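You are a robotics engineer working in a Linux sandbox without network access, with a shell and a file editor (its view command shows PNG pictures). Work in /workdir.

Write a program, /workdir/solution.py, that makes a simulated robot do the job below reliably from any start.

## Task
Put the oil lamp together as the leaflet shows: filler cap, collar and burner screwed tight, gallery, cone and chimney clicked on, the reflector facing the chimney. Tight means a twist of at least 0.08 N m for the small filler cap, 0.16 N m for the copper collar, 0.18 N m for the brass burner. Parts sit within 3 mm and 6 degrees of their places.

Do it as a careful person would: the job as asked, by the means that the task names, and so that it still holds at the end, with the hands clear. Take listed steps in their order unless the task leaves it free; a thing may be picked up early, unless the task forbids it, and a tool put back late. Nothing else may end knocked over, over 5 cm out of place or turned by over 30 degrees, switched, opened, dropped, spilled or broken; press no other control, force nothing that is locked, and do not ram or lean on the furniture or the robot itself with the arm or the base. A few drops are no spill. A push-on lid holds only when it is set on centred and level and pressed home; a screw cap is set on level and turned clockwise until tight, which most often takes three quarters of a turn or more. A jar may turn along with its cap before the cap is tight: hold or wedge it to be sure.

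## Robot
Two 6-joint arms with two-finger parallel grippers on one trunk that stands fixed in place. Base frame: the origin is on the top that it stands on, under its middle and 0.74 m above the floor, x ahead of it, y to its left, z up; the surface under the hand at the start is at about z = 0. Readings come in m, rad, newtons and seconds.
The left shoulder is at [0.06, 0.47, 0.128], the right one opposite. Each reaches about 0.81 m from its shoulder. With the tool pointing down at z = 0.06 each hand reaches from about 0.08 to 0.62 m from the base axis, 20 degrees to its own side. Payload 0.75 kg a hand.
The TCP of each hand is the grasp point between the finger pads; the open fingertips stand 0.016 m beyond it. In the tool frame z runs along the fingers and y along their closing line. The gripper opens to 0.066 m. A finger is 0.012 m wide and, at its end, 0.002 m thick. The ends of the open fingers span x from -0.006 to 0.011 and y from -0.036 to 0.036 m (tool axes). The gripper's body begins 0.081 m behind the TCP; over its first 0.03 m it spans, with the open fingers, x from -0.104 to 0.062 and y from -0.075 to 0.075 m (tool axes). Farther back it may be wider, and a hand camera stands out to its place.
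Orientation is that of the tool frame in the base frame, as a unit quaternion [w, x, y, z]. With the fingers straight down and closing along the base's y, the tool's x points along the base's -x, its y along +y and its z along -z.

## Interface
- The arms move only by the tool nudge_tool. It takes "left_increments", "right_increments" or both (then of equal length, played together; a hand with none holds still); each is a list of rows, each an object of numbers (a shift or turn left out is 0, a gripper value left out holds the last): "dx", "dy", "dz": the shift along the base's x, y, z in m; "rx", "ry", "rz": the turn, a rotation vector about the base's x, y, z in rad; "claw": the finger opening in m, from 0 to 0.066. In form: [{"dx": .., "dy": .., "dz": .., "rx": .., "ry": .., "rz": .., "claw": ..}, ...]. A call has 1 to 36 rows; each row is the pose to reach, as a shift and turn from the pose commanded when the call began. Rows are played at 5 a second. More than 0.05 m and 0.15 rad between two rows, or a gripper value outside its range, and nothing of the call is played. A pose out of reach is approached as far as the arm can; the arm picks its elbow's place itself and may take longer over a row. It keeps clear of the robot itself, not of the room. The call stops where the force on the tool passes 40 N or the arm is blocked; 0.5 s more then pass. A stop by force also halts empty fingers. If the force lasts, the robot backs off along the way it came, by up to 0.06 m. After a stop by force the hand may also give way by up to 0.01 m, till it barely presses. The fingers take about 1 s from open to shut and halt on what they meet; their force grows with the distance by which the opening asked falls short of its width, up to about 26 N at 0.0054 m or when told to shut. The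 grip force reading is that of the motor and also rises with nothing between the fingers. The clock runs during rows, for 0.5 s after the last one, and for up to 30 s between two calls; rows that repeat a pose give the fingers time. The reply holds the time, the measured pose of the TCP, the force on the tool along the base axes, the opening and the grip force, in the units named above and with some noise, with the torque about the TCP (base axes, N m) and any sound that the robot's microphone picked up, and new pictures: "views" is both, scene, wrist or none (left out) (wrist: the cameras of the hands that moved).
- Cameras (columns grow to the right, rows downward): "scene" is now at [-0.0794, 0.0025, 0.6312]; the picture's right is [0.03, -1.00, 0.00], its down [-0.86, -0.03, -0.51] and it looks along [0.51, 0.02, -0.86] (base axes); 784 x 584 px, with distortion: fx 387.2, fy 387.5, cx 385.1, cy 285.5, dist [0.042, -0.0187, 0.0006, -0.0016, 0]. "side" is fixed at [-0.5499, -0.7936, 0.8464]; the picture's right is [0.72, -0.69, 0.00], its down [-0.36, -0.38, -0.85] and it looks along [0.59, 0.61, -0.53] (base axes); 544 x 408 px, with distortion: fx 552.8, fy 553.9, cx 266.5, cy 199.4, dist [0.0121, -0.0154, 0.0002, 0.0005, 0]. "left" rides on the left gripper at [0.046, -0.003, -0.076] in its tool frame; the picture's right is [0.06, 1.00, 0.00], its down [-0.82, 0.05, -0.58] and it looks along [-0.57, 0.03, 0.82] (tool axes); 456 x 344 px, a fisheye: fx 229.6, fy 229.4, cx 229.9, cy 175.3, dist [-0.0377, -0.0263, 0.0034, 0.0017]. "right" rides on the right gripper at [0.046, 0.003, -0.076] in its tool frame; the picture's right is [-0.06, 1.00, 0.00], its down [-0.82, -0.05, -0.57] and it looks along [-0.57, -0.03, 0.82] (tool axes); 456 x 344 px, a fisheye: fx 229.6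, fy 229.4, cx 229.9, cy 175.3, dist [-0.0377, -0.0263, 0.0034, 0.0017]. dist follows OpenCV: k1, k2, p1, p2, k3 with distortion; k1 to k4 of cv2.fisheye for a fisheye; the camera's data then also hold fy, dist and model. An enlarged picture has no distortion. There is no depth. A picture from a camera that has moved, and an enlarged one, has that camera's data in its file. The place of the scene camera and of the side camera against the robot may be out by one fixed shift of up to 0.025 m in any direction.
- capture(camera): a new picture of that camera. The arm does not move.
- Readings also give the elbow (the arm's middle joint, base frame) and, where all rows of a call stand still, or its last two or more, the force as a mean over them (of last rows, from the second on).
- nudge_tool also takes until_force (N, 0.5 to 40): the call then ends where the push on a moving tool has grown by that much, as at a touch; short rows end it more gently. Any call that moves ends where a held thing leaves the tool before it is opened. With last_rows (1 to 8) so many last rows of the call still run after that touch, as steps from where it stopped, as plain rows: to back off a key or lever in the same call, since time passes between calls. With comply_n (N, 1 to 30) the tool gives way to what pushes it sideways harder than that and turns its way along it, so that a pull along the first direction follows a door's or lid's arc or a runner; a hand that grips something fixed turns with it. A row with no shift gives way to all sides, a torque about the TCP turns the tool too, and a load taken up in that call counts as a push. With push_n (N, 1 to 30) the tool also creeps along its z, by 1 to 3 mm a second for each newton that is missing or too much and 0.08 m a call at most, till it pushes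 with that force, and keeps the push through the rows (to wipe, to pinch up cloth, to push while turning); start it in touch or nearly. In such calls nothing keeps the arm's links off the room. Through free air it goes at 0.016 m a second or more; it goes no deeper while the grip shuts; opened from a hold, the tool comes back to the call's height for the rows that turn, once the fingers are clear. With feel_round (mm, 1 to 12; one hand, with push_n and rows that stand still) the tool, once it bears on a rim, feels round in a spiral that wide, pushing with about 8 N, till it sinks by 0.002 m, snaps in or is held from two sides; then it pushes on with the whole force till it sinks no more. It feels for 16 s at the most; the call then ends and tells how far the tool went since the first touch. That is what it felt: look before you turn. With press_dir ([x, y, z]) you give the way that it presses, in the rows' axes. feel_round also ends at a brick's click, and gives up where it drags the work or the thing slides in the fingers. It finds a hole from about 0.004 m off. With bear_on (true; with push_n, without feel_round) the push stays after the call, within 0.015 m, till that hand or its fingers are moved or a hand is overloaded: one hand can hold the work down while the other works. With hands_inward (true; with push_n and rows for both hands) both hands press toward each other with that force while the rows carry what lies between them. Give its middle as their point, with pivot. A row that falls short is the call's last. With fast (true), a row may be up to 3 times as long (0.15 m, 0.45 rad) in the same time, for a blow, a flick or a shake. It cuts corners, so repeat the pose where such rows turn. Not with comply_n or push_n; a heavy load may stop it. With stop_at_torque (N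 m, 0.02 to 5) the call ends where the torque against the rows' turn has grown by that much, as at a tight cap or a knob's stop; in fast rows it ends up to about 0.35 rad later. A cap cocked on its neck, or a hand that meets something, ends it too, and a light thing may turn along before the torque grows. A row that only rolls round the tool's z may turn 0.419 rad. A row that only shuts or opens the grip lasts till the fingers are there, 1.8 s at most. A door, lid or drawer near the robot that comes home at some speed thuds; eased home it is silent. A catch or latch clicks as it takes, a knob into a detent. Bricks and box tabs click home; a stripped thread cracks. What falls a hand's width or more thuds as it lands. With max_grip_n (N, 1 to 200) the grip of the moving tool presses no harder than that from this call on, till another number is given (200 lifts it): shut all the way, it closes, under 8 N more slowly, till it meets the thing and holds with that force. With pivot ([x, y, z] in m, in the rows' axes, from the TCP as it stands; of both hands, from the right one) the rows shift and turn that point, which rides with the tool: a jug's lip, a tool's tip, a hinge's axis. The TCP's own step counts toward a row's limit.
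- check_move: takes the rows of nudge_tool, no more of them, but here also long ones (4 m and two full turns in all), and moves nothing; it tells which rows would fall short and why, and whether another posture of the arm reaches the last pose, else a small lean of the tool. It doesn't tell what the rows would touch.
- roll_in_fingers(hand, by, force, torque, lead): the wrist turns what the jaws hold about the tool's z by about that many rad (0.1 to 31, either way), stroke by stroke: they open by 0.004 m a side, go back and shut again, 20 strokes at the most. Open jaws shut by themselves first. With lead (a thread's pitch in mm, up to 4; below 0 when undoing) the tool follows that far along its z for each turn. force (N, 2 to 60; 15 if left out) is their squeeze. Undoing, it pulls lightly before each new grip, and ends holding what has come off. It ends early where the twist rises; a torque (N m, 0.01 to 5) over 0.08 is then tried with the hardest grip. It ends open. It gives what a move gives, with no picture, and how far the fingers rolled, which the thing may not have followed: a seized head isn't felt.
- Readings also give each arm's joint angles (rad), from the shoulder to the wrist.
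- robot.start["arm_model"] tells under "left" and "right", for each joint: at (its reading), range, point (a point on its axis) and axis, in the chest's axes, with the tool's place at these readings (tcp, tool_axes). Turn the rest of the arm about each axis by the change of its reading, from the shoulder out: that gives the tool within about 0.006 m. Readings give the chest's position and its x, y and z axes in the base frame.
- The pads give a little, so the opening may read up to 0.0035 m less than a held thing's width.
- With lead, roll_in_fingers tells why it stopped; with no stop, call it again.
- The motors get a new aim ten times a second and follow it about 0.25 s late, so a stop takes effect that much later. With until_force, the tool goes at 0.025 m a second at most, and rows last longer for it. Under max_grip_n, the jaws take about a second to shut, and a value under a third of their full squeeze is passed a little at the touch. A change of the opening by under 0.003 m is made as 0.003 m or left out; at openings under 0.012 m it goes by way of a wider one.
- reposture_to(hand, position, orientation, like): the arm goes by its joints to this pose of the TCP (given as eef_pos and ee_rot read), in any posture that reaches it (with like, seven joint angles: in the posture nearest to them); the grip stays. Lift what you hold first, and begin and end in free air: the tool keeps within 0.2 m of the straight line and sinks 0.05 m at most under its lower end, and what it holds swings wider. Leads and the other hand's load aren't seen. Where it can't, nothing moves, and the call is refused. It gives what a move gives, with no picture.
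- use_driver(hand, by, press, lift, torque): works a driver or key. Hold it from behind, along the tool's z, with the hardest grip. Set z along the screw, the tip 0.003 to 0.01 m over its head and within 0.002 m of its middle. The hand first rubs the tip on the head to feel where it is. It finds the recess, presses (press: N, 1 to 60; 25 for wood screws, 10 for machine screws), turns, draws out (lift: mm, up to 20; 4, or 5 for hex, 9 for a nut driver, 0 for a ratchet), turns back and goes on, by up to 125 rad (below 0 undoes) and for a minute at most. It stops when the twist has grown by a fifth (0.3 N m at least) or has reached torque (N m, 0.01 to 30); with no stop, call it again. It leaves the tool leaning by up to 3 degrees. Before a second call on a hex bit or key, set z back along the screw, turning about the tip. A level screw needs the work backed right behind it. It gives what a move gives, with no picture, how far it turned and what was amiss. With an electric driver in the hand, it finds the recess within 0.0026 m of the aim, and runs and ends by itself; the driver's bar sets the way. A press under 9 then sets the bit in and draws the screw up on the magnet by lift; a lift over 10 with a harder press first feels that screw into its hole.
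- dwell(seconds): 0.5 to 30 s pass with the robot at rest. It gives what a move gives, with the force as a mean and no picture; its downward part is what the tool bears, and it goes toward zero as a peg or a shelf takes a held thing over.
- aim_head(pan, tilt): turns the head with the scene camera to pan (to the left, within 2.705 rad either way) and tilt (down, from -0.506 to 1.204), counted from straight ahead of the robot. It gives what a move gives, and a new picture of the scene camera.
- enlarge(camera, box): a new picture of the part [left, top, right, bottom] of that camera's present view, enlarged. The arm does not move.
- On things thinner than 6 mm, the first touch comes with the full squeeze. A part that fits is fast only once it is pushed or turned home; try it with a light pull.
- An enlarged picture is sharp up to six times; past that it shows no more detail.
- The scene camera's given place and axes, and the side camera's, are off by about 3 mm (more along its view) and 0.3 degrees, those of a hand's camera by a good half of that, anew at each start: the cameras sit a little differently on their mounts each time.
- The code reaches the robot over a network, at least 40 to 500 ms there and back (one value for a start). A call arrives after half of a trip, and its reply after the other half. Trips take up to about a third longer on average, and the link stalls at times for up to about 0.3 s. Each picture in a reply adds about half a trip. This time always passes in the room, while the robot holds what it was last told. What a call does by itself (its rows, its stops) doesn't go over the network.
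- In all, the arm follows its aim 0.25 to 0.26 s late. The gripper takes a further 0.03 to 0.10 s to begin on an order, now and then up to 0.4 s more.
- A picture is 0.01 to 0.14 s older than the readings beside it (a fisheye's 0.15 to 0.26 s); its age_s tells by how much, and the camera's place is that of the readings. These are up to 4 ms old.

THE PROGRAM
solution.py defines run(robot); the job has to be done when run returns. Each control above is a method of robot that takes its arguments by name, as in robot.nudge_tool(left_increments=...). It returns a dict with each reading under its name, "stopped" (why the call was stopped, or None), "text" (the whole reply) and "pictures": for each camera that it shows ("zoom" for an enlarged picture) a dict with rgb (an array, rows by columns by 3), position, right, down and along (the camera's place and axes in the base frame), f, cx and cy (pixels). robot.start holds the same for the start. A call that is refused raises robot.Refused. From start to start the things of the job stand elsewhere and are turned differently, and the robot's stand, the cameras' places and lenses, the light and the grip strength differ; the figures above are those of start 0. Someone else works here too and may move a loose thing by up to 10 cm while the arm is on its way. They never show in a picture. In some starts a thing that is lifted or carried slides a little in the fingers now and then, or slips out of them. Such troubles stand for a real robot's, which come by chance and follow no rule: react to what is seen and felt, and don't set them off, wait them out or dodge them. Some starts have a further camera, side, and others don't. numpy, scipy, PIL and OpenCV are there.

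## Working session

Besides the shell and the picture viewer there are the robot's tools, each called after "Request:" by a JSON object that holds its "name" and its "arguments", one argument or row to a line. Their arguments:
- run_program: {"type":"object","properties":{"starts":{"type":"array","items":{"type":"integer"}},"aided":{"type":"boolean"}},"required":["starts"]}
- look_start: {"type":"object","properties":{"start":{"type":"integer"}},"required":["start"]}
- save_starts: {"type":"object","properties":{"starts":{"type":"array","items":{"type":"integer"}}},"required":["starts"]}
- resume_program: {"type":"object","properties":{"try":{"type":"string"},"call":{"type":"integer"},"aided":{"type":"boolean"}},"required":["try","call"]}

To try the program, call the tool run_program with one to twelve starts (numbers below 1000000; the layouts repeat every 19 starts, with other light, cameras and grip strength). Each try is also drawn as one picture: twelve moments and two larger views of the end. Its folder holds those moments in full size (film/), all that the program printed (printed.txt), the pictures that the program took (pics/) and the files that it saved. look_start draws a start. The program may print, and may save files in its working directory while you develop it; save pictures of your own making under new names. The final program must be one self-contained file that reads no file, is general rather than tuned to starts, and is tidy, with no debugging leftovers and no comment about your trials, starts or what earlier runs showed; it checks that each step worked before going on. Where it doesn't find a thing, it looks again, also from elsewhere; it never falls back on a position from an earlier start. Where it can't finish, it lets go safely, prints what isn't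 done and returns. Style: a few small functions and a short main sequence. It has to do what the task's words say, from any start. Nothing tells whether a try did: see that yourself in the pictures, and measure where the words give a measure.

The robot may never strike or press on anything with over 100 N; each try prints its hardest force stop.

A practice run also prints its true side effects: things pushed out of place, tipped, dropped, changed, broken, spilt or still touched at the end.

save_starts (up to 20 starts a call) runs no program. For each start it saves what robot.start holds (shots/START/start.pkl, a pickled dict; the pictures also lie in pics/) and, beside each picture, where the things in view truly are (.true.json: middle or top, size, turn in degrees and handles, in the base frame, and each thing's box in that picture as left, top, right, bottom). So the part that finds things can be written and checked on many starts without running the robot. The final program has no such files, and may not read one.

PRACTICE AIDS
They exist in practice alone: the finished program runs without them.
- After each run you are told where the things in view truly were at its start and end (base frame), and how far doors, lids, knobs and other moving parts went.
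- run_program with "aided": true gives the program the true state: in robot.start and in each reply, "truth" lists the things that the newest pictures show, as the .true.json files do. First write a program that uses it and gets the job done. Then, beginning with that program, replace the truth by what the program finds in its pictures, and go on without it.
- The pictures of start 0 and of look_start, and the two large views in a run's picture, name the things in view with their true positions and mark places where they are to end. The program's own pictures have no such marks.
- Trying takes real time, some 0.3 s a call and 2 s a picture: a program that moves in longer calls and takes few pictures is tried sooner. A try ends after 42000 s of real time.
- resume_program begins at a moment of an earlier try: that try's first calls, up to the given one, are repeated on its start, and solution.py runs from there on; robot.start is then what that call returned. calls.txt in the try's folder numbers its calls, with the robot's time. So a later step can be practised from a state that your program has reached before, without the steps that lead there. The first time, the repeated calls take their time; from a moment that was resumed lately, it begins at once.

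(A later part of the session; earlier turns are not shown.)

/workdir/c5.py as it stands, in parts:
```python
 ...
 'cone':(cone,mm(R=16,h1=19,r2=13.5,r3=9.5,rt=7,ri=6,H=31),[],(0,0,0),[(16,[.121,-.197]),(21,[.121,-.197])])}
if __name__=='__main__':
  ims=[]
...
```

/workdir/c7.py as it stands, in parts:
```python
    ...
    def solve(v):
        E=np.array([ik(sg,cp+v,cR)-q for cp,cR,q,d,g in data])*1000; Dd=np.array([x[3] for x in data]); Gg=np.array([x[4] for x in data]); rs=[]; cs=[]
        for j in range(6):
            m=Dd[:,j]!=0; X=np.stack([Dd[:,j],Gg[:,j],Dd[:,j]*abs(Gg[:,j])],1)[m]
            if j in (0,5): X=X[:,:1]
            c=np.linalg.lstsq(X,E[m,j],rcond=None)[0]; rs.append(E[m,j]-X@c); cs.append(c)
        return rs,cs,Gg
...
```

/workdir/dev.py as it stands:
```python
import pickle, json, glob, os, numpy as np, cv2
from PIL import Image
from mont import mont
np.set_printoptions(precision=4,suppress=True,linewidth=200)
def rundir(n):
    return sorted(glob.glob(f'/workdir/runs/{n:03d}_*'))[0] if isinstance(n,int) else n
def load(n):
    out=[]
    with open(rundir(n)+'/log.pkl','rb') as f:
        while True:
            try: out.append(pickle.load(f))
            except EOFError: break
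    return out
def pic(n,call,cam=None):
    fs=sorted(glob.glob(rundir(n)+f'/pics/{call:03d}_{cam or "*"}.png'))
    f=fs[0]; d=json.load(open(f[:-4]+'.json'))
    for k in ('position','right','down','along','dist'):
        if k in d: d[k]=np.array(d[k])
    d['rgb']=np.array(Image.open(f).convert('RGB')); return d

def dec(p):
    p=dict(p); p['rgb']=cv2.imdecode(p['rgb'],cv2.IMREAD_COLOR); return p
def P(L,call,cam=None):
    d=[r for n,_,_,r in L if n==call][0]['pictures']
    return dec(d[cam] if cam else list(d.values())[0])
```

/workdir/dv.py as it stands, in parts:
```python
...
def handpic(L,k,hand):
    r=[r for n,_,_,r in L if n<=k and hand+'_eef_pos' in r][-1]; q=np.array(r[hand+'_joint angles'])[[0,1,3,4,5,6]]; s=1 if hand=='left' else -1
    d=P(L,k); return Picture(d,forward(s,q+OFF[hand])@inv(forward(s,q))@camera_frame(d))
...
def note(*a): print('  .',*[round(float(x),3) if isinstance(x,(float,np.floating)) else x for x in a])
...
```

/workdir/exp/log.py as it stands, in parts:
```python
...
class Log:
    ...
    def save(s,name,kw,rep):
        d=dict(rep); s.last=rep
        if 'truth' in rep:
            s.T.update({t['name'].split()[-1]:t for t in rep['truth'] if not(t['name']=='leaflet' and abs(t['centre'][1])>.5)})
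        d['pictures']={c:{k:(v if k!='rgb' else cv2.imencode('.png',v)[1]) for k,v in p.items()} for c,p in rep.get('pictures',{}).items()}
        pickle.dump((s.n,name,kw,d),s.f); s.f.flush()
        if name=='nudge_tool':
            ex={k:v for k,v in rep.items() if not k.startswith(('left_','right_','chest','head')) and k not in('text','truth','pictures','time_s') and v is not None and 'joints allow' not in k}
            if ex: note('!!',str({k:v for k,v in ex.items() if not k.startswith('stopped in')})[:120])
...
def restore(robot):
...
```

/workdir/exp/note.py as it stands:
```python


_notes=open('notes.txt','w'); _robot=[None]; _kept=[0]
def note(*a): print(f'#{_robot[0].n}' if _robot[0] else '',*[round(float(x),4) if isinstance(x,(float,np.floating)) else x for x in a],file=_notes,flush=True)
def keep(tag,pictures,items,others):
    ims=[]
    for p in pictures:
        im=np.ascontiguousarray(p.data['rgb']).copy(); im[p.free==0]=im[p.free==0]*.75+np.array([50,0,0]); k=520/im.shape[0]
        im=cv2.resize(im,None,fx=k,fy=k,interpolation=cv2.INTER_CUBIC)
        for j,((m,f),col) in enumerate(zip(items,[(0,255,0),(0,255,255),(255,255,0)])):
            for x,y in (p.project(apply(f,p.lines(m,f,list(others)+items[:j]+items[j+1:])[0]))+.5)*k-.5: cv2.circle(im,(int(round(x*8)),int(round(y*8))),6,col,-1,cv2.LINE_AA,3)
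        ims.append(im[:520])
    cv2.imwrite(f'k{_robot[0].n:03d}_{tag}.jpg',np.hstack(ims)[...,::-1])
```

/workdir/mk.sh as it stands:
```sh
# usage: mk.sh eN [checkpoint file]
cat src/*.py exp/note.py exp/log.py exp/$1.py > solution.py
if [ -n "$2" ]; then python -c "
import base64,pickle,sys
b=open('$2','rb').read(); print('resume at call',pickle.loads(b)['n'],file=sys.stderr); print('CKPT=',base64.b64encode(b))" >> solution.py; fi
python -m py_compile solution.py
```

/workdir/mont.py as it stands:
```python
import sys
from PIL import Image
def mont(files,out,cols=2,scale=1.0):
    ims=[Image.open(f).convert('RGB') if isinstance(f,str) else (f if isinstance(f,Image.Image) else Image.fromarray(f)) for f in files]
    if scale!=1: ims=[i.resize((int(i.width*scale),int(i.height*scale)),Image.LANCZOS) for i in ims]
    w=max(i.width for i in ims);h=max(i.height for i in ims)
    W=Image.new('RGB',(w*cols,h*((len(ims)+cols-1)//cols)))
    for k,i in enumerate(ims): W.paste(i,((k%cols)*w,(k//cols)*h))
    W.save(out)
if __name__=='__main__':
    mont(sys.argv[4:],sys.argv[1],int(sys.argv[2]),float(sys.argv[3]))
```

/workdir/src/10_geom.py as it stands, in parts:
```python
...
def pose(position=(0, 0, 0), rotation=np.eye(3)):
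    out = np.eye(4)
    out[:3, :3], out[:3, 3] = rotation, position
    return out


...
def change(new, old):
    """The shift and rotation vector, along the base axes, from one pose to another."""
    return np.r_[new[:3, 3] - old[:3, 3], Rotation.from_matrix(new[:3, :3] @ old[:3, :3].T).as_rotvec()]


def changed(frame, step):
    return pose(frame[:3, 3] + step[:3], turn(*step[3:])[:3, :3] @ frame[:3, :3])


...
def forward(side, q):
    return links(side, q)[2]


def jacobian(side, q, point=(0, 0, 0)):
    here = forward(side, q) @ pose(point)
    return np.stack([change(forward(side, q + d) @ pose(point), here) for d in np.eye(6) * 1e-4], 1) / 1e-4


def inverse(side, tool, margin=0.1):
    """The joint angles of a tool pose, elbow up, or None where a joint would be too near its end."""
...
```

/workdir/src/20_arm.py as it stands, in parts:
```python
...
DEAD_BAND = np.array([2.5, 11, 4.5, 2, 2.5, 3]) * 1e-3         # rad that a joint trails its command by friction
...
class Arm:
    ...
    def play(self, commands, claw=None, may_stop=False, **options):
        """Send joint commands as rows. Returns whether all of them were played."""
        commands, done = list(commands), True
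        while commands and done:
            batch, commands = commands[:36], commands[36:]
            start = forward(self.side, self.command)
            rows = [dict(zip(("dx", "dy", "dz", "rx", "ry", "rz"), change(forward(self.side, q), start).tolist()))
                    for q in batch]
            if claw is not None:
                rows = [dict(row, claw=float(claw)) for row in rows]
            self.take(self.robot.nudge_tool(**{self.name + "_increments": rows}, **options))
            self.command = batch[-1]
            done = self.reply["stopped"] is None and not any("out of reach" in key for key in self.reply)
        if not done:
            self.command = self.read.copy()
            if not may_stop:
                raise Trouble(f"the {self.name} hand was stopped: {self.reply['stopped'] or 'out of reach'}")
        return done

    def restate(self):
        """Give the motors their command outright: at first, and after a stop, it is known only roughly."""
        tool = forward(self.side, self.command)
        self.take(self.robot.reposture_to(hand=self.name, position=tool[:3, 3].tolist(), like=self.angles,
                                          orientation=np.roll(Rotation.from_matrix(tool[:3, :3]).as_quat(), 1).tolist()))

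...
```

```bash
cd /workdir && d=runs/030_start5; sed -n '/CKPT survey/,$p' $d/notes.txt | grep -v "settle\|  lamp " | cut -c1-150; tail -3 $d/printed.txt
```

```text
#51 CKPT survey
#51 work place 0.0192 [0.23 0.03] -80.0 [0.23 0.05] -109.3677
#53 locate fount 0.9668 [ 1.25  0.23  0.99  0.02 -0.3  -0.18]
#56 locate fount 0.9873 [-0.71  0.01 -0.21 -0.1  -0.04  0.05]
#61 at grasp [ 0.01 -0.02 -1.67]
#62 grip fount 0.0296
#63 slid p [228.04  31.31  72.16] F [ 1.7  7.  -3.5] M [ 0.08 -0.26 -0.07] op 0.0276 q6 -0.515
#64 down p [227.98  30.59  71.92] F [-0.1  1.   6.9] M [-0.19 -0.07 -0.01] op 0.0276 q6 -0.527
#69 [ 0.23  0.03 -0.  ]
#71 fount 0.8783 0.8783 0.8783 True [0.23 0.03 0.  ]
#72    T fount [0.229, 0.037, 0.033] -99.0 0 
#72 CKPT placed
#74 cap 0.85 0.85 0.85 True [0.08 0.26 0.  ]
#76 locate cap 0.76 [-0.95 -3.07  1.5   0.01  0.47 -0.03]
#78 locate cap 0.76 [-0.25 -0.16  0.63  0.03  0.31 -0.03]
#80 at grasp [ 1.2  -0.46  0.25]
#81 grip cap 0.0232
#86   part 0.8873 moved [-0.97  0.06  0.41  0.24  0.22  0.  ] on lamp [-0.91 -1.66 94.12] 1.0472
#92   part 0.9067 moved [ 0.03 -0.07 -0.2   0.1  -0.01  0.  ] on lamp [ 0.36  0.46 73.98] 0.1322
#95   part 0.9333 moved [ 0.08  0.05  0.04  0.11 -0.29  0.  ] on lamp [-0.51  0.73 66.84] 0.2106
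#96 sunk [-0.02 -0.55 57.47]
#98   part 0.9333 moved [-0.01 -0.05 -0.04 -0.16  0.23  0.  ] on lamp [-0.01 -0.25 57.34] 0.0479
#104    T cap [0.218, 0.089, 0.067] 126.0 0 
#104    T fount [0.229, 0.037, 0.033] -99.0 0 
#104 CKPT cap_in
#106 locate cap 0.77 [-0.26 -0.89 -1.83 -0.52  0.43 -0.01]
#108 locate cap 0.75 [-0.08 -0.03  0.25 -0.53 -0.02  0.2 ]
#110 at grasp [ 0.49 -0.16 -0.04]
#111 grip cap 0.0236
#113 twisted p [219.43  88.18  76.85] F [-0.3  1.3  9.4] M [0.14 0.03 0.01] op 0.0236 q6 -2.923
#118    T cap [0.217, 0.091, 0.065] 155.0 0 
#118    T fount [0.229, 0.039, 0.033] -97.0 0 
#121 locate cap 0.78 [-0.83  0.1   0.04 -0.41  0.4   0.  ]
#123 locate cap 0.77 [ 0.04 -0.1   0.53 -0.52 -0.12  0.22]
#125 at grasp [ 1.08  1.37 -0.38]
#126 grip cap 0.0236
#128 twisted p [219.79  87.42  77.33] F [ 0.5 -2.   7.7] M [0.18 0.1  0.04] op 0.0236 q6 -2.927
#133    T cap [0.216, 0.092, 0.064] -175.0 0 
#133    T fount [0.229, 0.04, 0.033] -96.0 0 
#136 locate cap 0.77 [-1.13  0.04 -0.14 -0.47  0.68 -0.  ]
#138 locate cap 0.76 [-0.17 -0.09  0.15 -0.29 -0.    0.17]
#141 at grasp [-0.58  0.17 -1.48]
#142 grip cap 0.0238
#144 twisted p [218.52  89.34  76.64] F [-0.1 -1.9  3.6] M [0.1  0.07 0.02] op 0.024 q6 -2.932
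#149    T cap [0.216, 0.093, 0.063] -144.0 0 
#149    T fount [0.229, 0.041, 0.033] -96.0 0 
#152 locate cap 0.7368 [-0.11  0.22  0.22 -0.41  0.41  0.01]
#154 locate cap 0.7292 [ 0.02  0.01  0.09 -0.25 -0.    0.1 ]
#156 at grasp [ 0.62 -0.78  0.39]
#157 grip cap 0.0236
#159 !! {'stopped': 'stopped in row 8 (left hand): the torque grew by the amount asked; the commanded pose is now the measured o
#159 twisted p [217.34  89.69  73.95] F [-0.2  0.3  0.6] M [-0.08  0.04 -0.14] op 0.0236 q6 1.326
#164    T cap [0.215, 0.093, 0.062] 134.0 0 
#164    T fount [0.228, 0.042, 0.033] -96.0 0 
#166 locate cap 0.7528 [ 0.92  0.3   0.17 -0.45  0.22  0.  ]
#168 locate cap 0.7303 [ 0.04 -0.09  0.08 -0.07  0.23 -0.07]
#170 at grasp [ 0.93 -0.78  0.67]
#171 grip cap 0.0236
#172 pressed p [217.19  90.38  74.21] F [ 0.46 -1.32 14.55] M [0.18 0.01 0.05] op 0.0236 q6 2.906
#173 !! {'stopped': 'stopped in row 6 (left hand): the torque grew by the amount asked; the commanded pose is now the measured o
#173 twisted p [217.49  90.46  73.96] F [-0.3  1.5  6. ] M [-0.05  0.08 -0.1 ] op 0.0236 q6 2.796
#178    T cap [0.214, 0.093, 0.062] 129.0 0 
#178    T fount [0.228, 0.042, 0.033] -96.0 0 
#182 fount 0.7118 0.7118 0.7118 True [0.23 0.04 0.  ]
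#183 confirm cap 0.84 [-0.01 -0.05 -1.13  0.01  0.35  0.12]
#183 CKPT cap
#185 collar 0.8884 0.8884 0.8884 True [0.39 0.27 0.  ]
#187 locate collar 0.8377 [-3.92  1.43  0.75  0.5   0.47 -0.01]
#189 locate collar 0.8261 [-0.08 -0.11  0.16  0.02  0.14  0.03]
#191 at grasp [ 1.3   0.36 -0.35]
#192 grip collar 0.0362
#197   part 0.9409 moved [ 0.18 -1.08 -0.5  -0.49 -0.65  0.02] on lamp [ 1.13 -1.54 93.25] 1.3511
#201   part 0.9364 moved [ 0.07 -0.2  -0.11 -0.3  -0.04  0.03] on lamp [-0.24  0.11 75.98] 0.4286
#204   part 0.9072 moved [-0.05 -0.3  -0.8   0.23  0.34  0.01] on lamp [ 0.75 -0.49 68.49] 0.145
#205 sunk [-0.03 -0.86 58.9 ]
#207   part 0.8726 moved [ 0.26 -0.24  0.9  -1.   -0.83  0.04] on lamp [ 0.42 -0.1  59.37] 1.2492
#213    T collar [0.223, 0.042, 0.073] 55.0 0 
#213    T fount [0.227, 0.042, 0.033] -96.0 0 
#213 CKPT collar_in
#215 locate collar 0.875 [-0.81 -0.33 -0.1  -0.6   0.52 -0.  ]
#217 locate collar 0.8548 [-0.55 -0.03  0.34  0.11  0.06 -0.07]
#219 at grasp [ 0.6   0.03 -0.29]
#220 grip collar 0.0388
#222 twisted p [225.69  38.84  78.71] F [-0.1 -0.7  3. ] M [0.02 0.1  0.05] op 0.0388 q6 -2.922
#227    T collar [0.222, 0.043, 0.071] 89.0 0 
#227    T fount [0.227, 0.042, 0.033] -96.0 0 
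#230 locate collar 0.8549 [-0.21  0.13 -0.   -0.61  0.53 -0.01]
#232 locate collar 0.8594 [-0.08  0.12  0.37  0.08  0.07 -0.08]
#234 at grasp [ 0.69 -0.2  -0.11]
#235 grip collar 0.0388
#237 twisted p [225.21  39.19  76.5 ] F [ 0.4 -1.6  1.4] M [-0.06 -0.03  0.  ] op 0.0388 q6 -2.925
#242    T collar [0.222, 0.043, 0.07] 119.0 0 
#242    T fount [0.226, 0.042, 0.033] -96.0 0 
#245 locate collar 0.8697 [-0.54 -0.01 -0.   -0.62  0.43 -0.01]
#247 locate collar 0.8273 [-0.09  0.13  0.12 -0.02  0.03 -0.  ]
#249 at grasp [-0.31  0.48 -0.36]
#250 grip collar 0.0384
#252 twisted p [224.77  38.97  76.25] F [ 0.5 -2.4  0.3] M [0.03 0.11 0.05] op 0.038 q6 -2.920
#257    T collar [0.221, 0.044, 0.068] 146.0 0 
#257    T fount [0.225, 0.043, 0.033] -97.0 0 
#260 locate collar 0.8716 [-0.73  0.77  0.28 -0.63  0.52 -0.01]
#262 locate collar 0.8543 [-0.2   0.12 -0.13  0.1   0.04 -0.07]
#264 at grasp [ 0.16  0.67 -0.43]
#265 grip collar 0.0368
#267 !! {'stopped': 'stopped in row 7 (left hand): the torque grew by the amount asked; the commanded pose is now the measured o
#267 twisted p [219.98  39.56  75.28] F [ 0.5 -1.2 -0.2] M [-0.04  0.07 -0.07] op 0.0362 q6 1.463
#272    T collar [0.22, 0.044, 0.068] 80.0 0 
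#272    T fount [0.225, 0.043, 0.033] -97.0 0 
#274 locate collar 0.8549 [ 1.28 -0.15  0.79 -0.56  0.55 -0.01]
#276 locate collar 0.8431 [-0.13 -0.06 -0.56  0.02  0.03 -0.04]
#278 at grasp [0.15 0.56 0.18]
#279 grip collar 0.0376
#280 pressed p [223.53  39.85  75.28] F [-0.59  1.5  12.78] M [-0.12 -0.14  0.04] op 0.0376 q6 2.777
#281 !! {'stopped': 'stopped in row 19 (left hand): the torque grew by the amount asked; the commanded pose is now the measured 
#281 twisted p [223.36  39.66  75.05] F [-0.7  0.6  4.1] M [-0.1   0.05  0.01] op 0.0376 q6 2.307
#286    T collar [0.219, 0.045, 0.068] 53.0 0 
#286    T fount [0.224, 0.044, 0.033] -97.0 0 
#290 fount 0.6933 0.6933 0.6933 True [0.22 0.04 0.  ]
#291 confirm collar 0.8682 [-0.2   0.    1.19 -0.28  0.31  0.15]
#291 CKPT collar
```

```bash
cd /workdir; d=runs/030_start0; sed -n '/CKPT survey/,$p' $d/notes.txt | grep -v "settle\|  lamp \|locate\|at grasp" | cut -c1-130; tail -3 $d/printed.txt
```

```text
#49 CKPT survey
#49 work place 0.0581 [ 0.23 -0.03] -80.0 [ 0.26 -0.08] -109.0672
#61 grip fount 0.0288
#62 slid p [231.39 -31.79  82.79] F [-2.1 -6.  -6.1] M [ 0.12 -0.09  0.02] op 0.0288 q6 -0.298
#63 down p [231.36 -30.38  72.99] F [-0.3 -0.1  0.2] M [-0.13  0.01 -0.01] op 0.0288 q6 -0.298
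#68 [ 0.23 -0.03  0.  ]
#70 fount 0.8539 0.8539 0.8539 True [ 0.23 -0.03  0.  ]
#71    T fount [0.227, -0.029, 0.033] -80.0 0 
#71 CKPT placed
#73 cap 0.66 0.66 0.66 True [0.18 0.07 0.  ]
#86 grip cap 0.0238
#91   part 0.8182 moved [ 0.3   0.41  0.16  0.23 -0.14  0.  ] on lamp [-4.37  0.88 93.29] 0.7759
#98   part 0.9054 moved [ 0.07 -0.06 -0.08  0.01 -0.13 -0.  ] on lamp [ 0.09 -0.74 75.21] 0.2338
#105   part 0.8267 moved [ 0.02  0.02  0.07  0.06 -0.04 -0.  ] on lamp [-1.88 -0.44 67.95] 0.2643
#106 sunk [ 0.5  -0.12 59.06]
#108   part 0.8784 moved [-0.04  0.05  0.02  0.13  0.06  0.  ] on lamp [ 0.41 -0.13 59.1 ] 0.1891
#114    T cap [0.2, 0.017, 0.067] -15.0 0 
#114    T fount [0.227, -0.029, 0.033] -80.0 0 
#114 CKPT cap_in
#126 grip cap 0.0233
#128 twisted p [207.81  14.14  79.45] F [-0.8  2.   2.9] M [-0.16  0.02  0.02] op 0.0233 q6 -2.923
#133    T cap [0.2, 0.017, 0.065] 15.0 0 
#133    T fount [0.227, -0.029, 0.033] -80.0 0 
#144 grip cap 0.0233
#146 twisted p [207.88  13.72  77.64] F [-0.3  0.4  4.2] M [ 0.14 -0.05  0.06] op 0.0233 q6 -2.927
#151    T cap [0.2, 0.018, 0.064] 46.0 0 
#151    T fount [0.226, -0.028, 0.033] -80.0 0 
#165 grip cap 0.024
#167 twisted p [207.72  14.53  75.11] F [-0.4 -2.3  3.9] M [0.04 0.15 0.01] op 0.024 q6 -2.927
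#172    T cap [0.199, 0.019, 0.063] 76.0 0 
#172    T fount [0.226, -0.027, 0.033] -80.0 0 
#181 grip cap 0.0233
#183 !! {'stopped': 'stopped in row 8 (left hand): the torque grew by the amount asked; the commanded pose is now the measured o
#183 twisted p [205.69  15.17  73.83] F [ 0.1 -0.6  1.6] M [-0.1   0.   -0.16] op 0.0235 q6 1.354
#188    T cap [0.199, 0.018, 0.062] -9.0 0 
#188    T fount [0.226, -0.027, 0.033] -80.0 0 
#198 grip cap 0.0233
#199 pressed p [206.89  14.13  73.88] F [-0.66  2.62 12.58] M [-0.14 -0.11  0.02] op 0.0233 q6 2.948
#200 !! {'stopped': 'stopped in row 7 (left hand): the torque grew by the amount asked; the commanded pose is now the measured o
#200 twisted p [206.55  13.94  73.35] F [-0.4  0.3  0.2] M [-0.14  0.08 -0.08] op 0.0233 q6 2.819
#205    T cap [0.198, 0.018, 0.062] -15.0 0 
#205    T fount [0.226, -0.027, 0.033] -80.0 0 
#209 fount 0.6678 0.6678 0.6678 True [ 0.23 -0.03  0.  ]
#210 confirm cap 0.79 [-0.03  0.08  0.38 -0.18  0.4   0.08]
#210 CKPT cap
#212 collar 0.8263 0.8263 0.8263 True [0.24 0.12 0.  ]
#223 grip collar 0.0362
#228   part 0.9207 moved [-0.51 -0.62 -0.29 -0.32 -0.47  0.  ] on lamp [-0.56  0.99 98.17] 1.2638
#235   part 0.9513 moved [-0.13 -0.58 -0.35 -0.8   0.35  0.01] on lamp [-1.25 -0.73 74.24] 0.8955
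#239   part 0.9394 moved [ 0.03  0.01 -0.03  0.04 -0.12  0.01] on lamp [ 0.2  -0.57 69.44] 0.4163
#240 sunk [ 1.82 -0.58 65.45]
#242   part 0.8952 moved [-0.13  0.53  0.08  2.83  0.61  0.03] on lamp [ 1.64 -0.55 65.35] 2.4387
#249   part 0.9 moved [ 0.1  -0.   -0.25  0.24 -0.3   0.02] on lamp [ 0.39 -0.38 76.67] 0.5966
#255   part 0.9159 moved [-0.13  0.05  0.12  0.04  0.35  0.01] on lamp [ 0.33 -0.63 69.06] 0.242
#256 sunk [-0.57 -0.33 59.53]
#258   part 0.8381 moved [ 0.01 -0.1   0.28 -0.39 -0.01  0.01] on lamp [ 0.34 -0.14 59.48] 0.3954
#264    T collar [0.221, -0.028, 0.073] 168.0 0 
#264    T fount [0.225, -0.027, 0.033] -80.0 0 
#264 CKPT collar_in
#274 grip collar 0.0377
#276 twisted p [228.78 -32.46  80.63] F [-0.1 -3.4  2.1] M [ 0.11  0.01 -0.04] op 0.0372 q6 -2.927
#281    T collar [0.219, -0.028, 0.071] -163.0 0 
#281    T fount [0.223, -0.027, 0.033] -82.0 0 
#292 grip collar 0.037
#294 twisted p [225.82 -30.24  76.42] F [ 0.9 -4.4  5.5] M [0.19 0.02 0.04] op 0.0362 q6 -2.925
#299    T collar [0.217, -0.027, 0.07] -128.0 0 
#299    T fount [0.222, -0.026, 0.033] -83.0 0 
#308 grip collar 0.0389
#310 twisted p [224.6  -27.72  76.75] F [-0.8  3.5  5.4] M [ 0.09 -0.08  0.07] op 0.0389 q6 -2.920
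#315    T collar [0.217, -0.025, 0.068] -97.0 0 
#315    T fount [0.221, -0.024, 0.033] -83.0 0 
#330 grip collar 0.0384
#332 !! {'stopped': 'stopped in row 8 (left hand): the torque grew by the amount asked; the commanded pose is now the measured o
#332 twisted p [222.85 -28.14  73.37] F [-0.2  0.8 -4.9] M [-0.01 -0.06 -0.06] op 0.0377 q6 1.393
#337    T collar [0.216, -0.024, 0.068] 176.0 0 
#337    T fount [0.22, -0.022, 0.033] -73.0 0 
#348 grip collar 0.0386
#349 pressed p [223.25 -29.02  80.22] F [ 1.06 -3.41  6.54] M [ 0.03 -0.09 -0.02] op 0.0384 q6 2.686
#350 !! {'stopped': 'stopped in row 14 (left hand): the torque grew by the amount asked; the commanded pose is now the measured 
#350 twisted p [222.74 -28.18  78.02] F [ 0.8 -0.5  3.9] M [0.12 0.06 0.01] op 0.036 q6 2.347
#355    T collar [0.215, -0.023, 0.068] 176.0 0 
#355    T fount [0.219, -0.022, 0.033] -73.0 0 
#359 fount 0.7186 0.7186 0.7186 True [ 0.22 -0.03  0.  ]
#360 confirm collar 0.856 [-0.27  0.02  1.35 -0.04  0.4  -0.03]
#360 CKPT collar
```

```bash
cd /workdir && d=runs/030_start0; sed -n '/^#315/,/^#350/p' $d/notes.txt | cut -c1-130; python mont.py v/a.png 4 0.7 $(ls $d/k3[1-4]*locate.jpg)
```

```text
#315    T collar [0.217, -0.025, 0.068] -97.0 0 
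#315    T fount [0.221, -0.024, 0.033] -83.0 0 
#318 locate collar 0.864 [-0.48  0.05  0.13 -0.12 -0.15  0.01]
#319    settle [-0.72  1.35 -1.49]
#320    settle [ 0.49 -1.61  2.89]
#321    settle [ 3.02 -0.48  1.32]
#322    settle [-0.02 -0.77  0.86]
#323 locate collar 0.8361 [-0.02  0.02  0.2  -0.02  0.01 -0.01]
#324    settle [ 2.37 -0.62 -0.33]
#325    settle [-3.1   0.64 -4.08]
#326    settle [-2.95  1.52 -1.11]
#327    settle [-1.32 -1.23  5.06]
#328    settle [-0.77 -0.07 -2.64]
#329 at grasp [-0.04 -0.22 -0.02]
#330 grip collar 0.0384
#332 !! {'stopped': 'stopped in row 8 (left hand): the torque grew by the amount asked; the commanded pose is now the measured o
#332 twisted p [222.85 -28.14  73.37] F [-0.2  0.8 -4.9] M [-0.01 -0.06 -0.06] op 0.0377 q6 1.393
#337    T collar [0.216, -0.024, 0.068] 176.0 0 
#337    T fount [0.22, -0.022, 0.033] -73.0 0 
#339 locate collar 0.8675 [ 1.51 -0.32 -0.56 -0.05 -0.17 -0.01]
#340    settle [ 2.07  1.13 -1.95]
#341    settle [1.01 0.79 0.78]
#342    settle [-0.21 -0.54  1.56]
#343 locate collar 0.8734 [-0.09 -0.11  0.21 -0.05 -0.03 -0.01]
#344    settle [-0.08  0.74  2.55]
#345    settle [-0.86 -0.79  2.45]
#346    settle [ 1.03 -0.17 -1.08]
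#347 at grasp [ 0.23  1.12 -4.88]
#348 grip collar 0.0386
#349 pressed p [223.25 -29.02  80.22] F [ 1.06 -3.41  6.54] M [ 0.03 -0.09 -0.02] op 0.0384 q6 2.686
#350 !! {'stopped': 'stopped in row 14 (left hand): the torque grew by the amount asked; the commanded pose is now the measured 
```

View /workdir/v/a.png

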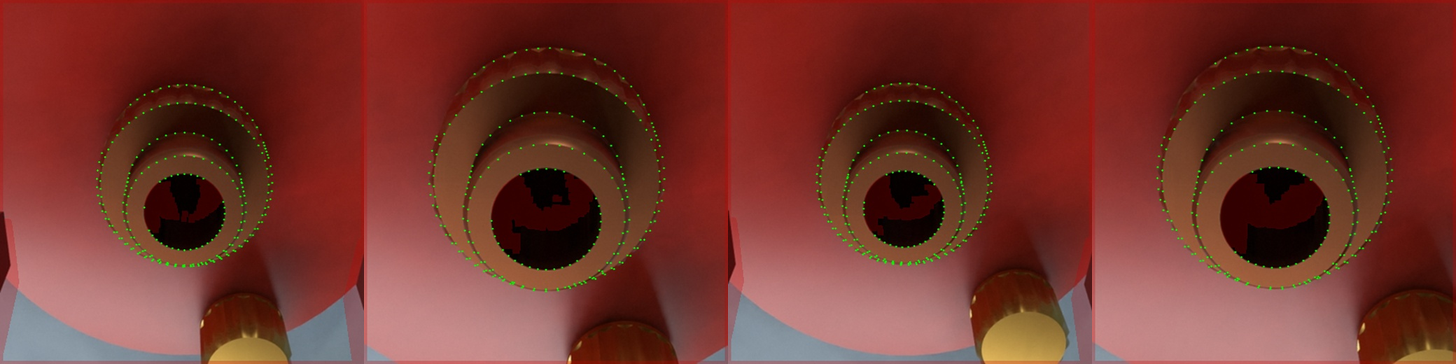

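```bash
cd /workdir && cat > t6.py <<'E'
from dv import *
import sys
def cmds(run,hand,lo,hi,show=True):
    L=load(run); side=1 if hand=='left' else -1; C=None; out=[]
    for n,name,kw,r in L:
        if name=='reposture_to' and kw['hand']==hand:
            w,x,y,z=kw['orientation']; C=pose(kw['position'],Rotation.from_quat([x,y,z,w]).as_matrix())
        elif name=='nudge_tool' and hand+'_increments' in kw and C is not None:
            rows=kw[hand+'_increments']; Cs=[changed(C,np.array([e[k] for k in('dx','dy','dz','rx','ry','rz')])) for e in rows]; C=Cs[-1]
            q=np.delete(r[hand+'_joint angles'],2)
            if r['stopped']: C=forward(side,q)
            qc=inverse(side,C,0.0)
            if qc is not None and lo<=n<=hi:
                out.append((n,qc,q,[inverse(side,c,0.) for c in Cs]))
                if show: print(n,len(rows),'cmd',(qc*1000).round(0),'read-cmd',((q-qc)*1000).round(0),'cart',(change(forward(side,q),C)*1000).round(1),'j3',r[hand+'_joint angles'][2])
    return out
if __name__=='__main__': cmds('runs/030_start0','left',317,349)
E
python t6.py
```

```text
317 7 cmd [1270.  621.  956.  -66. 1585. 2833.] read-cmd [ 2. 32.  7. -2.  0. -4.] cart [ -0.9   1.2 -18.3  37.4   9.6  -5.5] j3 0.0
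319 4 cmd [1274.  633. 1019.  -66. 1520. 2838.] read-cmd [-3. 11. -3. -0.  2. -5.] cart [ 1.8  0.4 -4.7  9.1  2.8 -1.2] j3 0.0
320 5 cmd [1276.  630. 1030.  -68. 1515. 2838.] read-cmd [-2. 12.  1. -5.  2. -2.] cart [ 1.6  1.4 -6.6 16.  -0.3 -0.8] j3 0.0
321 5 cmd [1275.  628. 1027.  -65. 1514. 2837.] read-cmd [ 3.  9. 11. -5. -4.  1.] cart [-1.2  1.5 -7.8 16.4  0.  -2.7] j3 0.0
322 5 cmd [1272.  630. 1022.  -65. 1517. 2834.] read-cmd [-1.  7. 15. -3. -7. -3.] cart [ 0.4  2.5 -8.2 16.3  1.5 -3.4] j3 0.0
324 4 cmd [1272.  634. 1039.  -65. 1495. 2835.] read-cmd [  4.   1.  22.  -5. -10.   1.] cart [-1.8  2.7 -6.9 13.7 -1.4 -4.6] j3 0.0
325 5 cmd [1268.  641. 1027.  -63. 1502. 2833.] read-cmd [-3. -0. 11.  0. -6. -6.] cart [ 1.   1.8 -3.   4.7  1.9 -3.3] j3 0.0
326 5 cmd [1272.  643. 1033.  -66. 1499. 2837.] read-cmd [-3. 10. -5. -6.  4. -6.] cart [ 2.8  0.8 -3.8 10.6 -2.4 -2.7] j3 0.0
327 5 cmd [1274.  638. 1043.  -65. 1494. 2838.] read-cmd [-5. 15.  8. -3. -3. -4.] cart [  2.5   2.7 -10.   20.2   2.8   0.3] j3 0.0
328 5 cmd [1275.  635. 1042.  -65. 1494. 2838.] read-cmd [-4.  7. -0. -3.  3. -4.] cart [ 2.5  1.5 -3.7 10.5 -0.2  0.3] j3 0.0
329 5 cmd [1276.  651. 1098.  -65. 1423. 2837.] read-cmd [-4.  9.  2. -3.  1. -1.] cart [ 2.1  1.9 -5.3 12.7  0.5  1.7] j3 0.0
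330 2 cmd [1276.  651. 1098.  -65. 1423. 2837.] read-cmd [-5.  9.  9. -1. -8. -1.] cart [ 2.2  1.9 -7.4 10.2  1.9  2.5] j3 0.0
331 4 cmd [1271.  656. 1108.  -65. 1418. 2837.] read-cmd [-0.  4. -0. -3. -4.  1.] cart [ 1.  -0.3 -1.8  0.4 -3.3  0.5] j3 0.0
332 24 cmd [1272.  661. 1108.  -63. 1419. 1393.] read-cmd [ 0.  0. -0. -0.  0.  0.] cart [0. 0. 0. 0. 0. 0.] j3 0.0
333 5 cmd [1273.  642. 1100.  -61. 1421. 1394.] read-cmd [-1. 19.  3. -2.  7.  2.] cart [  0.1   3.3 -10.6  27.9   6.6   3.5] j3 0.0
334 2 cmd [1273.  642. 1100.  -61. 1421. 1394.] read-cmd [-1. 18.  5. -2. -0.  2.] cart [  0.4   2.4 -10.7  22.1   4.9   3. ] j3 0.0
335 4 cmd [1273.  615.  972.  -61. 1573. 1397.] read-cmd [ 1. 22. -7. -2.  3. -1.] cart [ 0.3 -0.8 -9.1 17.5  3.4 -1.6] j3 0.0
338 11 cmd [1276.  610.  978.  -65. 1574. 2704.] read-cmd [-2. 27.  8.  2. -3. -9.] cart [  0.3   1.2 -16.4  30.4  11.7  -6.8] j3 0.0
340 4 cmd [1277.  627. 1033.  -66. 1513. 2706.] read-cmd [ 2.  8. -5. -7.  5. -2.] cart [ 0.5  0.2 -2.4  9.6 -4.8 -3.7] j3 0.0
341 5 cmd [1272.  627. 1039.  -62. 1508. 2703.] read-cmd [ 4.  8. -1. -6.  0.  4.] cart [-0.9 -0.4 -3.6  8.  -3.5 -1. ] j3 0.0
342 5 cmd [1271.  627. 1038.  -63. 1511. 2700.] read-cmd [ 0. 10. -1. -0.  2. -0.] cart [-0.2  0.5 -4.9 11.1  3.4 -0.1] j3 0.0
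344 4 cmd [1273.  629. 1058.  -66. 1486. 2701.] read-cmd [ 1. 15. -2. -6. -1. -3.] cart [ 0.5 -0.  -7.1 13.8 -1.7 -5.2] j3 0.0
345 5 cmd [1272.  624. 1059.  -64. 1488. 2705.] read-cmd [ 0. 15.  6. -6. -8.  0.] cart [ 0.9  0.4 -9.5 13.7 -1.7 -1.2] j3 0.0
346 5 cmd [1273.  624. 1054.  -64. 1493. 2703.] read-cmd [ 1. 15. -2. -4.  3.  1.] cart [-0.   0.5 -7.1 16.5  0.8 -0.1] j3 0.0
347 5 cmd [1272.  639. 1110.  -65. 1420. 2702.] read-cmd [  2.  12. -12.  -1.  11.   2.] cart [-0.6 -0.5 -2.6 10.7  1.9  1. ] j3 0.0
348 2 cmd [1272.  639. 1110.  -65. 1420. 2702.] read-cmd [ -0.  14. -10.  -0.   6. -11.] cart [  0.3  -0.6  -4.3  10.1   3.3 -10.1] j3 0.0
349 4 cmd [1269.  654. 1108.  -62. 1429. 2688.] read-cmd [ 3. -1. -8. -1. -3. -2.] cart [ -0.4  -3.1   2.6 -11.3  -4.4  -4.9] j3 0.0
```

```bash
cd /workdir && cat > exp/e17.py <<'E'
def run(robot):
    robot=Log(robot); room,eyes,more=restore(robot)
    A=room.arms[0]; A.restate()
    base=A.command.copy(); way=np.array([1,1,1,1,-1,1]); J=jacobian(1,A.q)
    def rep(tag,seqs):
        res=[]
        for rows in seqs:
            A.play(rows); res.append(np.r_[change(forward(1,A.read),forward(1,rows[-1]))[:3]*1000,(A.read-rows[-1])*1000])
        res=np.array(res); note(tag,'sd',res[1:].std(0)); note(res.round(1))
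    note(base)
    back=-way*(2*DEAD_BAND+.006)
    rep('same',[[base+back]*2+[base]*2]*7)
    rep('hold',[[base]*4]*4)
    rep('same slow',[[base+back*k for k in (.5,1,1,1,.8,.6,.4,.2,0,0)]]*7)
    up=np.linalg.solve(J,[0,0,.02,0,0,0])
    rep('from 20 above',[[base+up*k for k in (.5,1,1,.8,.6,.4,.2,0,0)]]*7)
    rep('steps down 1mm',[[base-up*k/20]*2 for k in range(1,15)])
E
sh mk.sh e17 runs/030_start0/ck_collar_in.pkl
```

```text
resume at call 264
```

Request:
{"name": "resume_program", "arguments": {
  "try": "030_start0",
  "call": 264,
  "aided": true
}}

```text
start 0: the program ran to its end; ended at 545 s after 40 calls; force stops 0; side effects: none; picture: runs/031_start0/film.png
truly, at the start (base frame, m): lamp fount middle [0.255, -0.079, 0.033], turned -109.0 degrees; lamp wick middle [0.178, 0.341, 0.056], turned -66.0 degrees; tin reflector middle [0.202, 0.271, 0.097], turned -66.0 degrees; small filler cap middle [0.172, 0.076, 0.01], turned -16.0 degrees; copper collar middle [0.238, 0.122, 0.013], turned -175.0 degrees; brass burner middle [0.142, 0.148, 0.017], turned 111.0 degrees; pronged gallery middle [0.073, -0.173, 0.007], turned -81.0 degrees; flame cone middle [0.352, 0.13, 0.016], turned 43.0 degrees; glass chimney middle [0.31, -0.274, 0.031], turned 11.0 degrees; leaflet middle [0.519, -0.015, 0.133], turned -85.0 degrees; wick holder middle [0.197, 0.299, 0.023], turned -66.0 degrees
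truly, at the end (base frame, m): lamp fount middle [0.225, -0.027, 0.033], turned -80.0 degrees; lamp wick middle [0.178, 0.341, 0.056], turned -66.0 degrees; tin reflector middle [0.202, 0.271, 0.097], turned -66.0 degrees; small filler cap middle [0.198, 0.019, 0.062], turned -15.0 degrees; copper collar middle [0.221, -0.028, 0.073], turned 168.0 degrees; brass burner middle [0.044, 0.159, 0.017], turned 105.0 degrees; pronged gallery middle [0.073, -0.173, 0.007], turned -81.0 degrees; flame cone middle [0.352, 0.13, 0.016], turned 43.0 degrees; glass chimney middle [0.31, -0.274, 0.031], turned 11.0 degrees; leaflet middle [0.519, -0.015, 0.133], turned -85.0 degrees; wick holder middle [0.197, 0.299, 0.023], turned -66.0 degrees; leaflet middle [0.43, -0.781, 0.133], turned 0.0 degrees
```

```bash
cd /workdir && cat runs/031_start0/notes.txt
```

```text
#265 [ 1.26  0.59  1.02 -0.06  1.52 -0.12]
#272 same sd [0.4  1.43 2.16 1.16 2.53 9.75 0.89 5.7  1.46]
#272 [[ -1.    0.5 -10.9   3.3  16.    8.8  -4.6  -5.    5.2]
 [  0.6   1.6  -9.2  -1.1  11.7  10.6  -2.4  -4.6   0.2]
 [  1.    2.2  -6.5  -1.4  10.7   3.3  -4.5   5.6  -1.8]
 [ -0.1   0.3  -3.8   1.9  11.3  -6.8  -4.8   9.3   3.2]
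 [ -0.    3.1 -10.1   0.    8.5  19.   -4.7  -5.6   0.2]
 [  0.4   2.1  -8.1  -0.1  14.4   2.3  -4.8   7.3   0.2]
 [  0.8  -1.3  -5.5   1.2  16.3  -9.7  -5.    3.3   0.2]]
#276 hold sd [0. 0. 0. 0. 0. 0. 0. 0. 0.]
#276 [[ 0.8 -1.3 -5.5  1.2 16.3 -9.7 -5.   3.3  0.2]
 [ 0.8 -1.3 -5.5  1.2 16.3 -9.7 -5.   3.3  0.2]
 [ 0.8 -1.3 -5.5  1.2 16.3 -9.7 -5.   3.3  0.2]
 [ 0.8 -1.3 -5.5  1.2 16.3 -9.7 -5.   3.3  0.2]]
#283 same slow sd [0.4  0.5  0.72 0.7  1.71 3.41 0.86 1.78 0.75]
#283 [[ 2.1  0.7 -7.6 -2.3 15.4 -1.1 -4.8  1.3 -1.8]
 [ 0.4  2.4 -8.5 -1.2 11.3  8.8 -2.4  1.8  0.2]
 [ 0.7  1.2 -6.9 -0.1 13.4  0.1 -4.8  5.   0.2]
 [ 1.4  1.2 -7.1 -1.5 12.5  2.1 -4.5  1.4  0.2]
 [ 1.1  1.7 -6.2 -1.3  9.2  5.  -4.5  1.2  2.2]
 [ 1.6  2.1 -6.7 -2.3  9.5  6.1 -4.8  1.1  0.2]
 [ 0.9  1.1 -6.6 -0.4 13.3 -0.8 -4.9  5.2  0.2]]
#290 from 20 above sd [0.09 0.28 0.87 0.21 0.19 3.14 0.08 2.44 1.15]
#290 [[ 0.7  0.7 -6.1 -0.6 13.3 -2.6 -2.9  5.4 -1.8]
 [ 0.7  1.1 -7.6 -0.7 13.6  1.8 -3.   2.7 -1.8]
 [ 0.4  1.4 -8.1 -0.4 13.6  3.5 -2.9  2.4  2.2]
 [ 0.5  0.8 -6.3 -0.3 13.9 -3.  -2.8  6.7  0.2]
 [ 0.5  0.6 -5.7 -0.1 14.2 -5.5 -2.8  8.1  0.2]
 [ 0.5  1.3 -7.4 -0.5 14.   0.6 -2.9  5.2  0.2]
 [ 0.6  1.2 -6.2 -0.6 13.8 -3.1 -3.   8.6  0.2]]
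#304 steps down 1mm sd [0.17 0.52 1.33 0.11 1.46 4.11 0.05 2.04 1.  ]
#304 [[ 0.5  1.6 -7.8 -0.6 13.6  2.6 -3.   4.3  0.2]
 [ 0.6  1.3 -6.8 -0.6 13.2 -0.1 -3.   5.6  0.2]
 [ 0.8  1.  -5.5 -1.  12.4 -3.  -3.1  6.9  0.3]
 [ 0.9  0.7 -4.7 -0.9 12.4 -5.7 -3.1  7.9  0.3]
 [ 0.5  1.6 -5.8 -0.8 12.3 -1.9 -3.   8.6  0.3]
 [ 0.4  2.  -7.2 -0.8 11.7  3.9 -3.   4.5  0.3]
 [ 0.3  2.5 -8.6 -0.9 11.   9.7 -3.1  0.5  2.3]
 [ 0.3  2.5 -7.6 -0.9 10.7  6.9 -3.1  3.6  2.3]
 [ 0.5  2.  -6.6 -1.  10.1  4.6 -3.1  3.4  2.3]
 [ 0.6  1.8 -5.6 -1.   9.9  1.7 -3.1  5.4  2.3]
 [ 0.7  1.5 -4.8 -1.   9.3  0.  -3.2  5.9  2.3]
 [ 0.7  1.2 -3.9 -0.8  9.1 -2.7 -3.1  7.   2.3]
 [ 0.7  1.4 -4.5 -0.8  8.8 -0.1 -3.1  5.6  2.3]
 [ 0.7  1.7 -4.8 -1.   8.9  0.7 -3.1  6.   2.3]]
```

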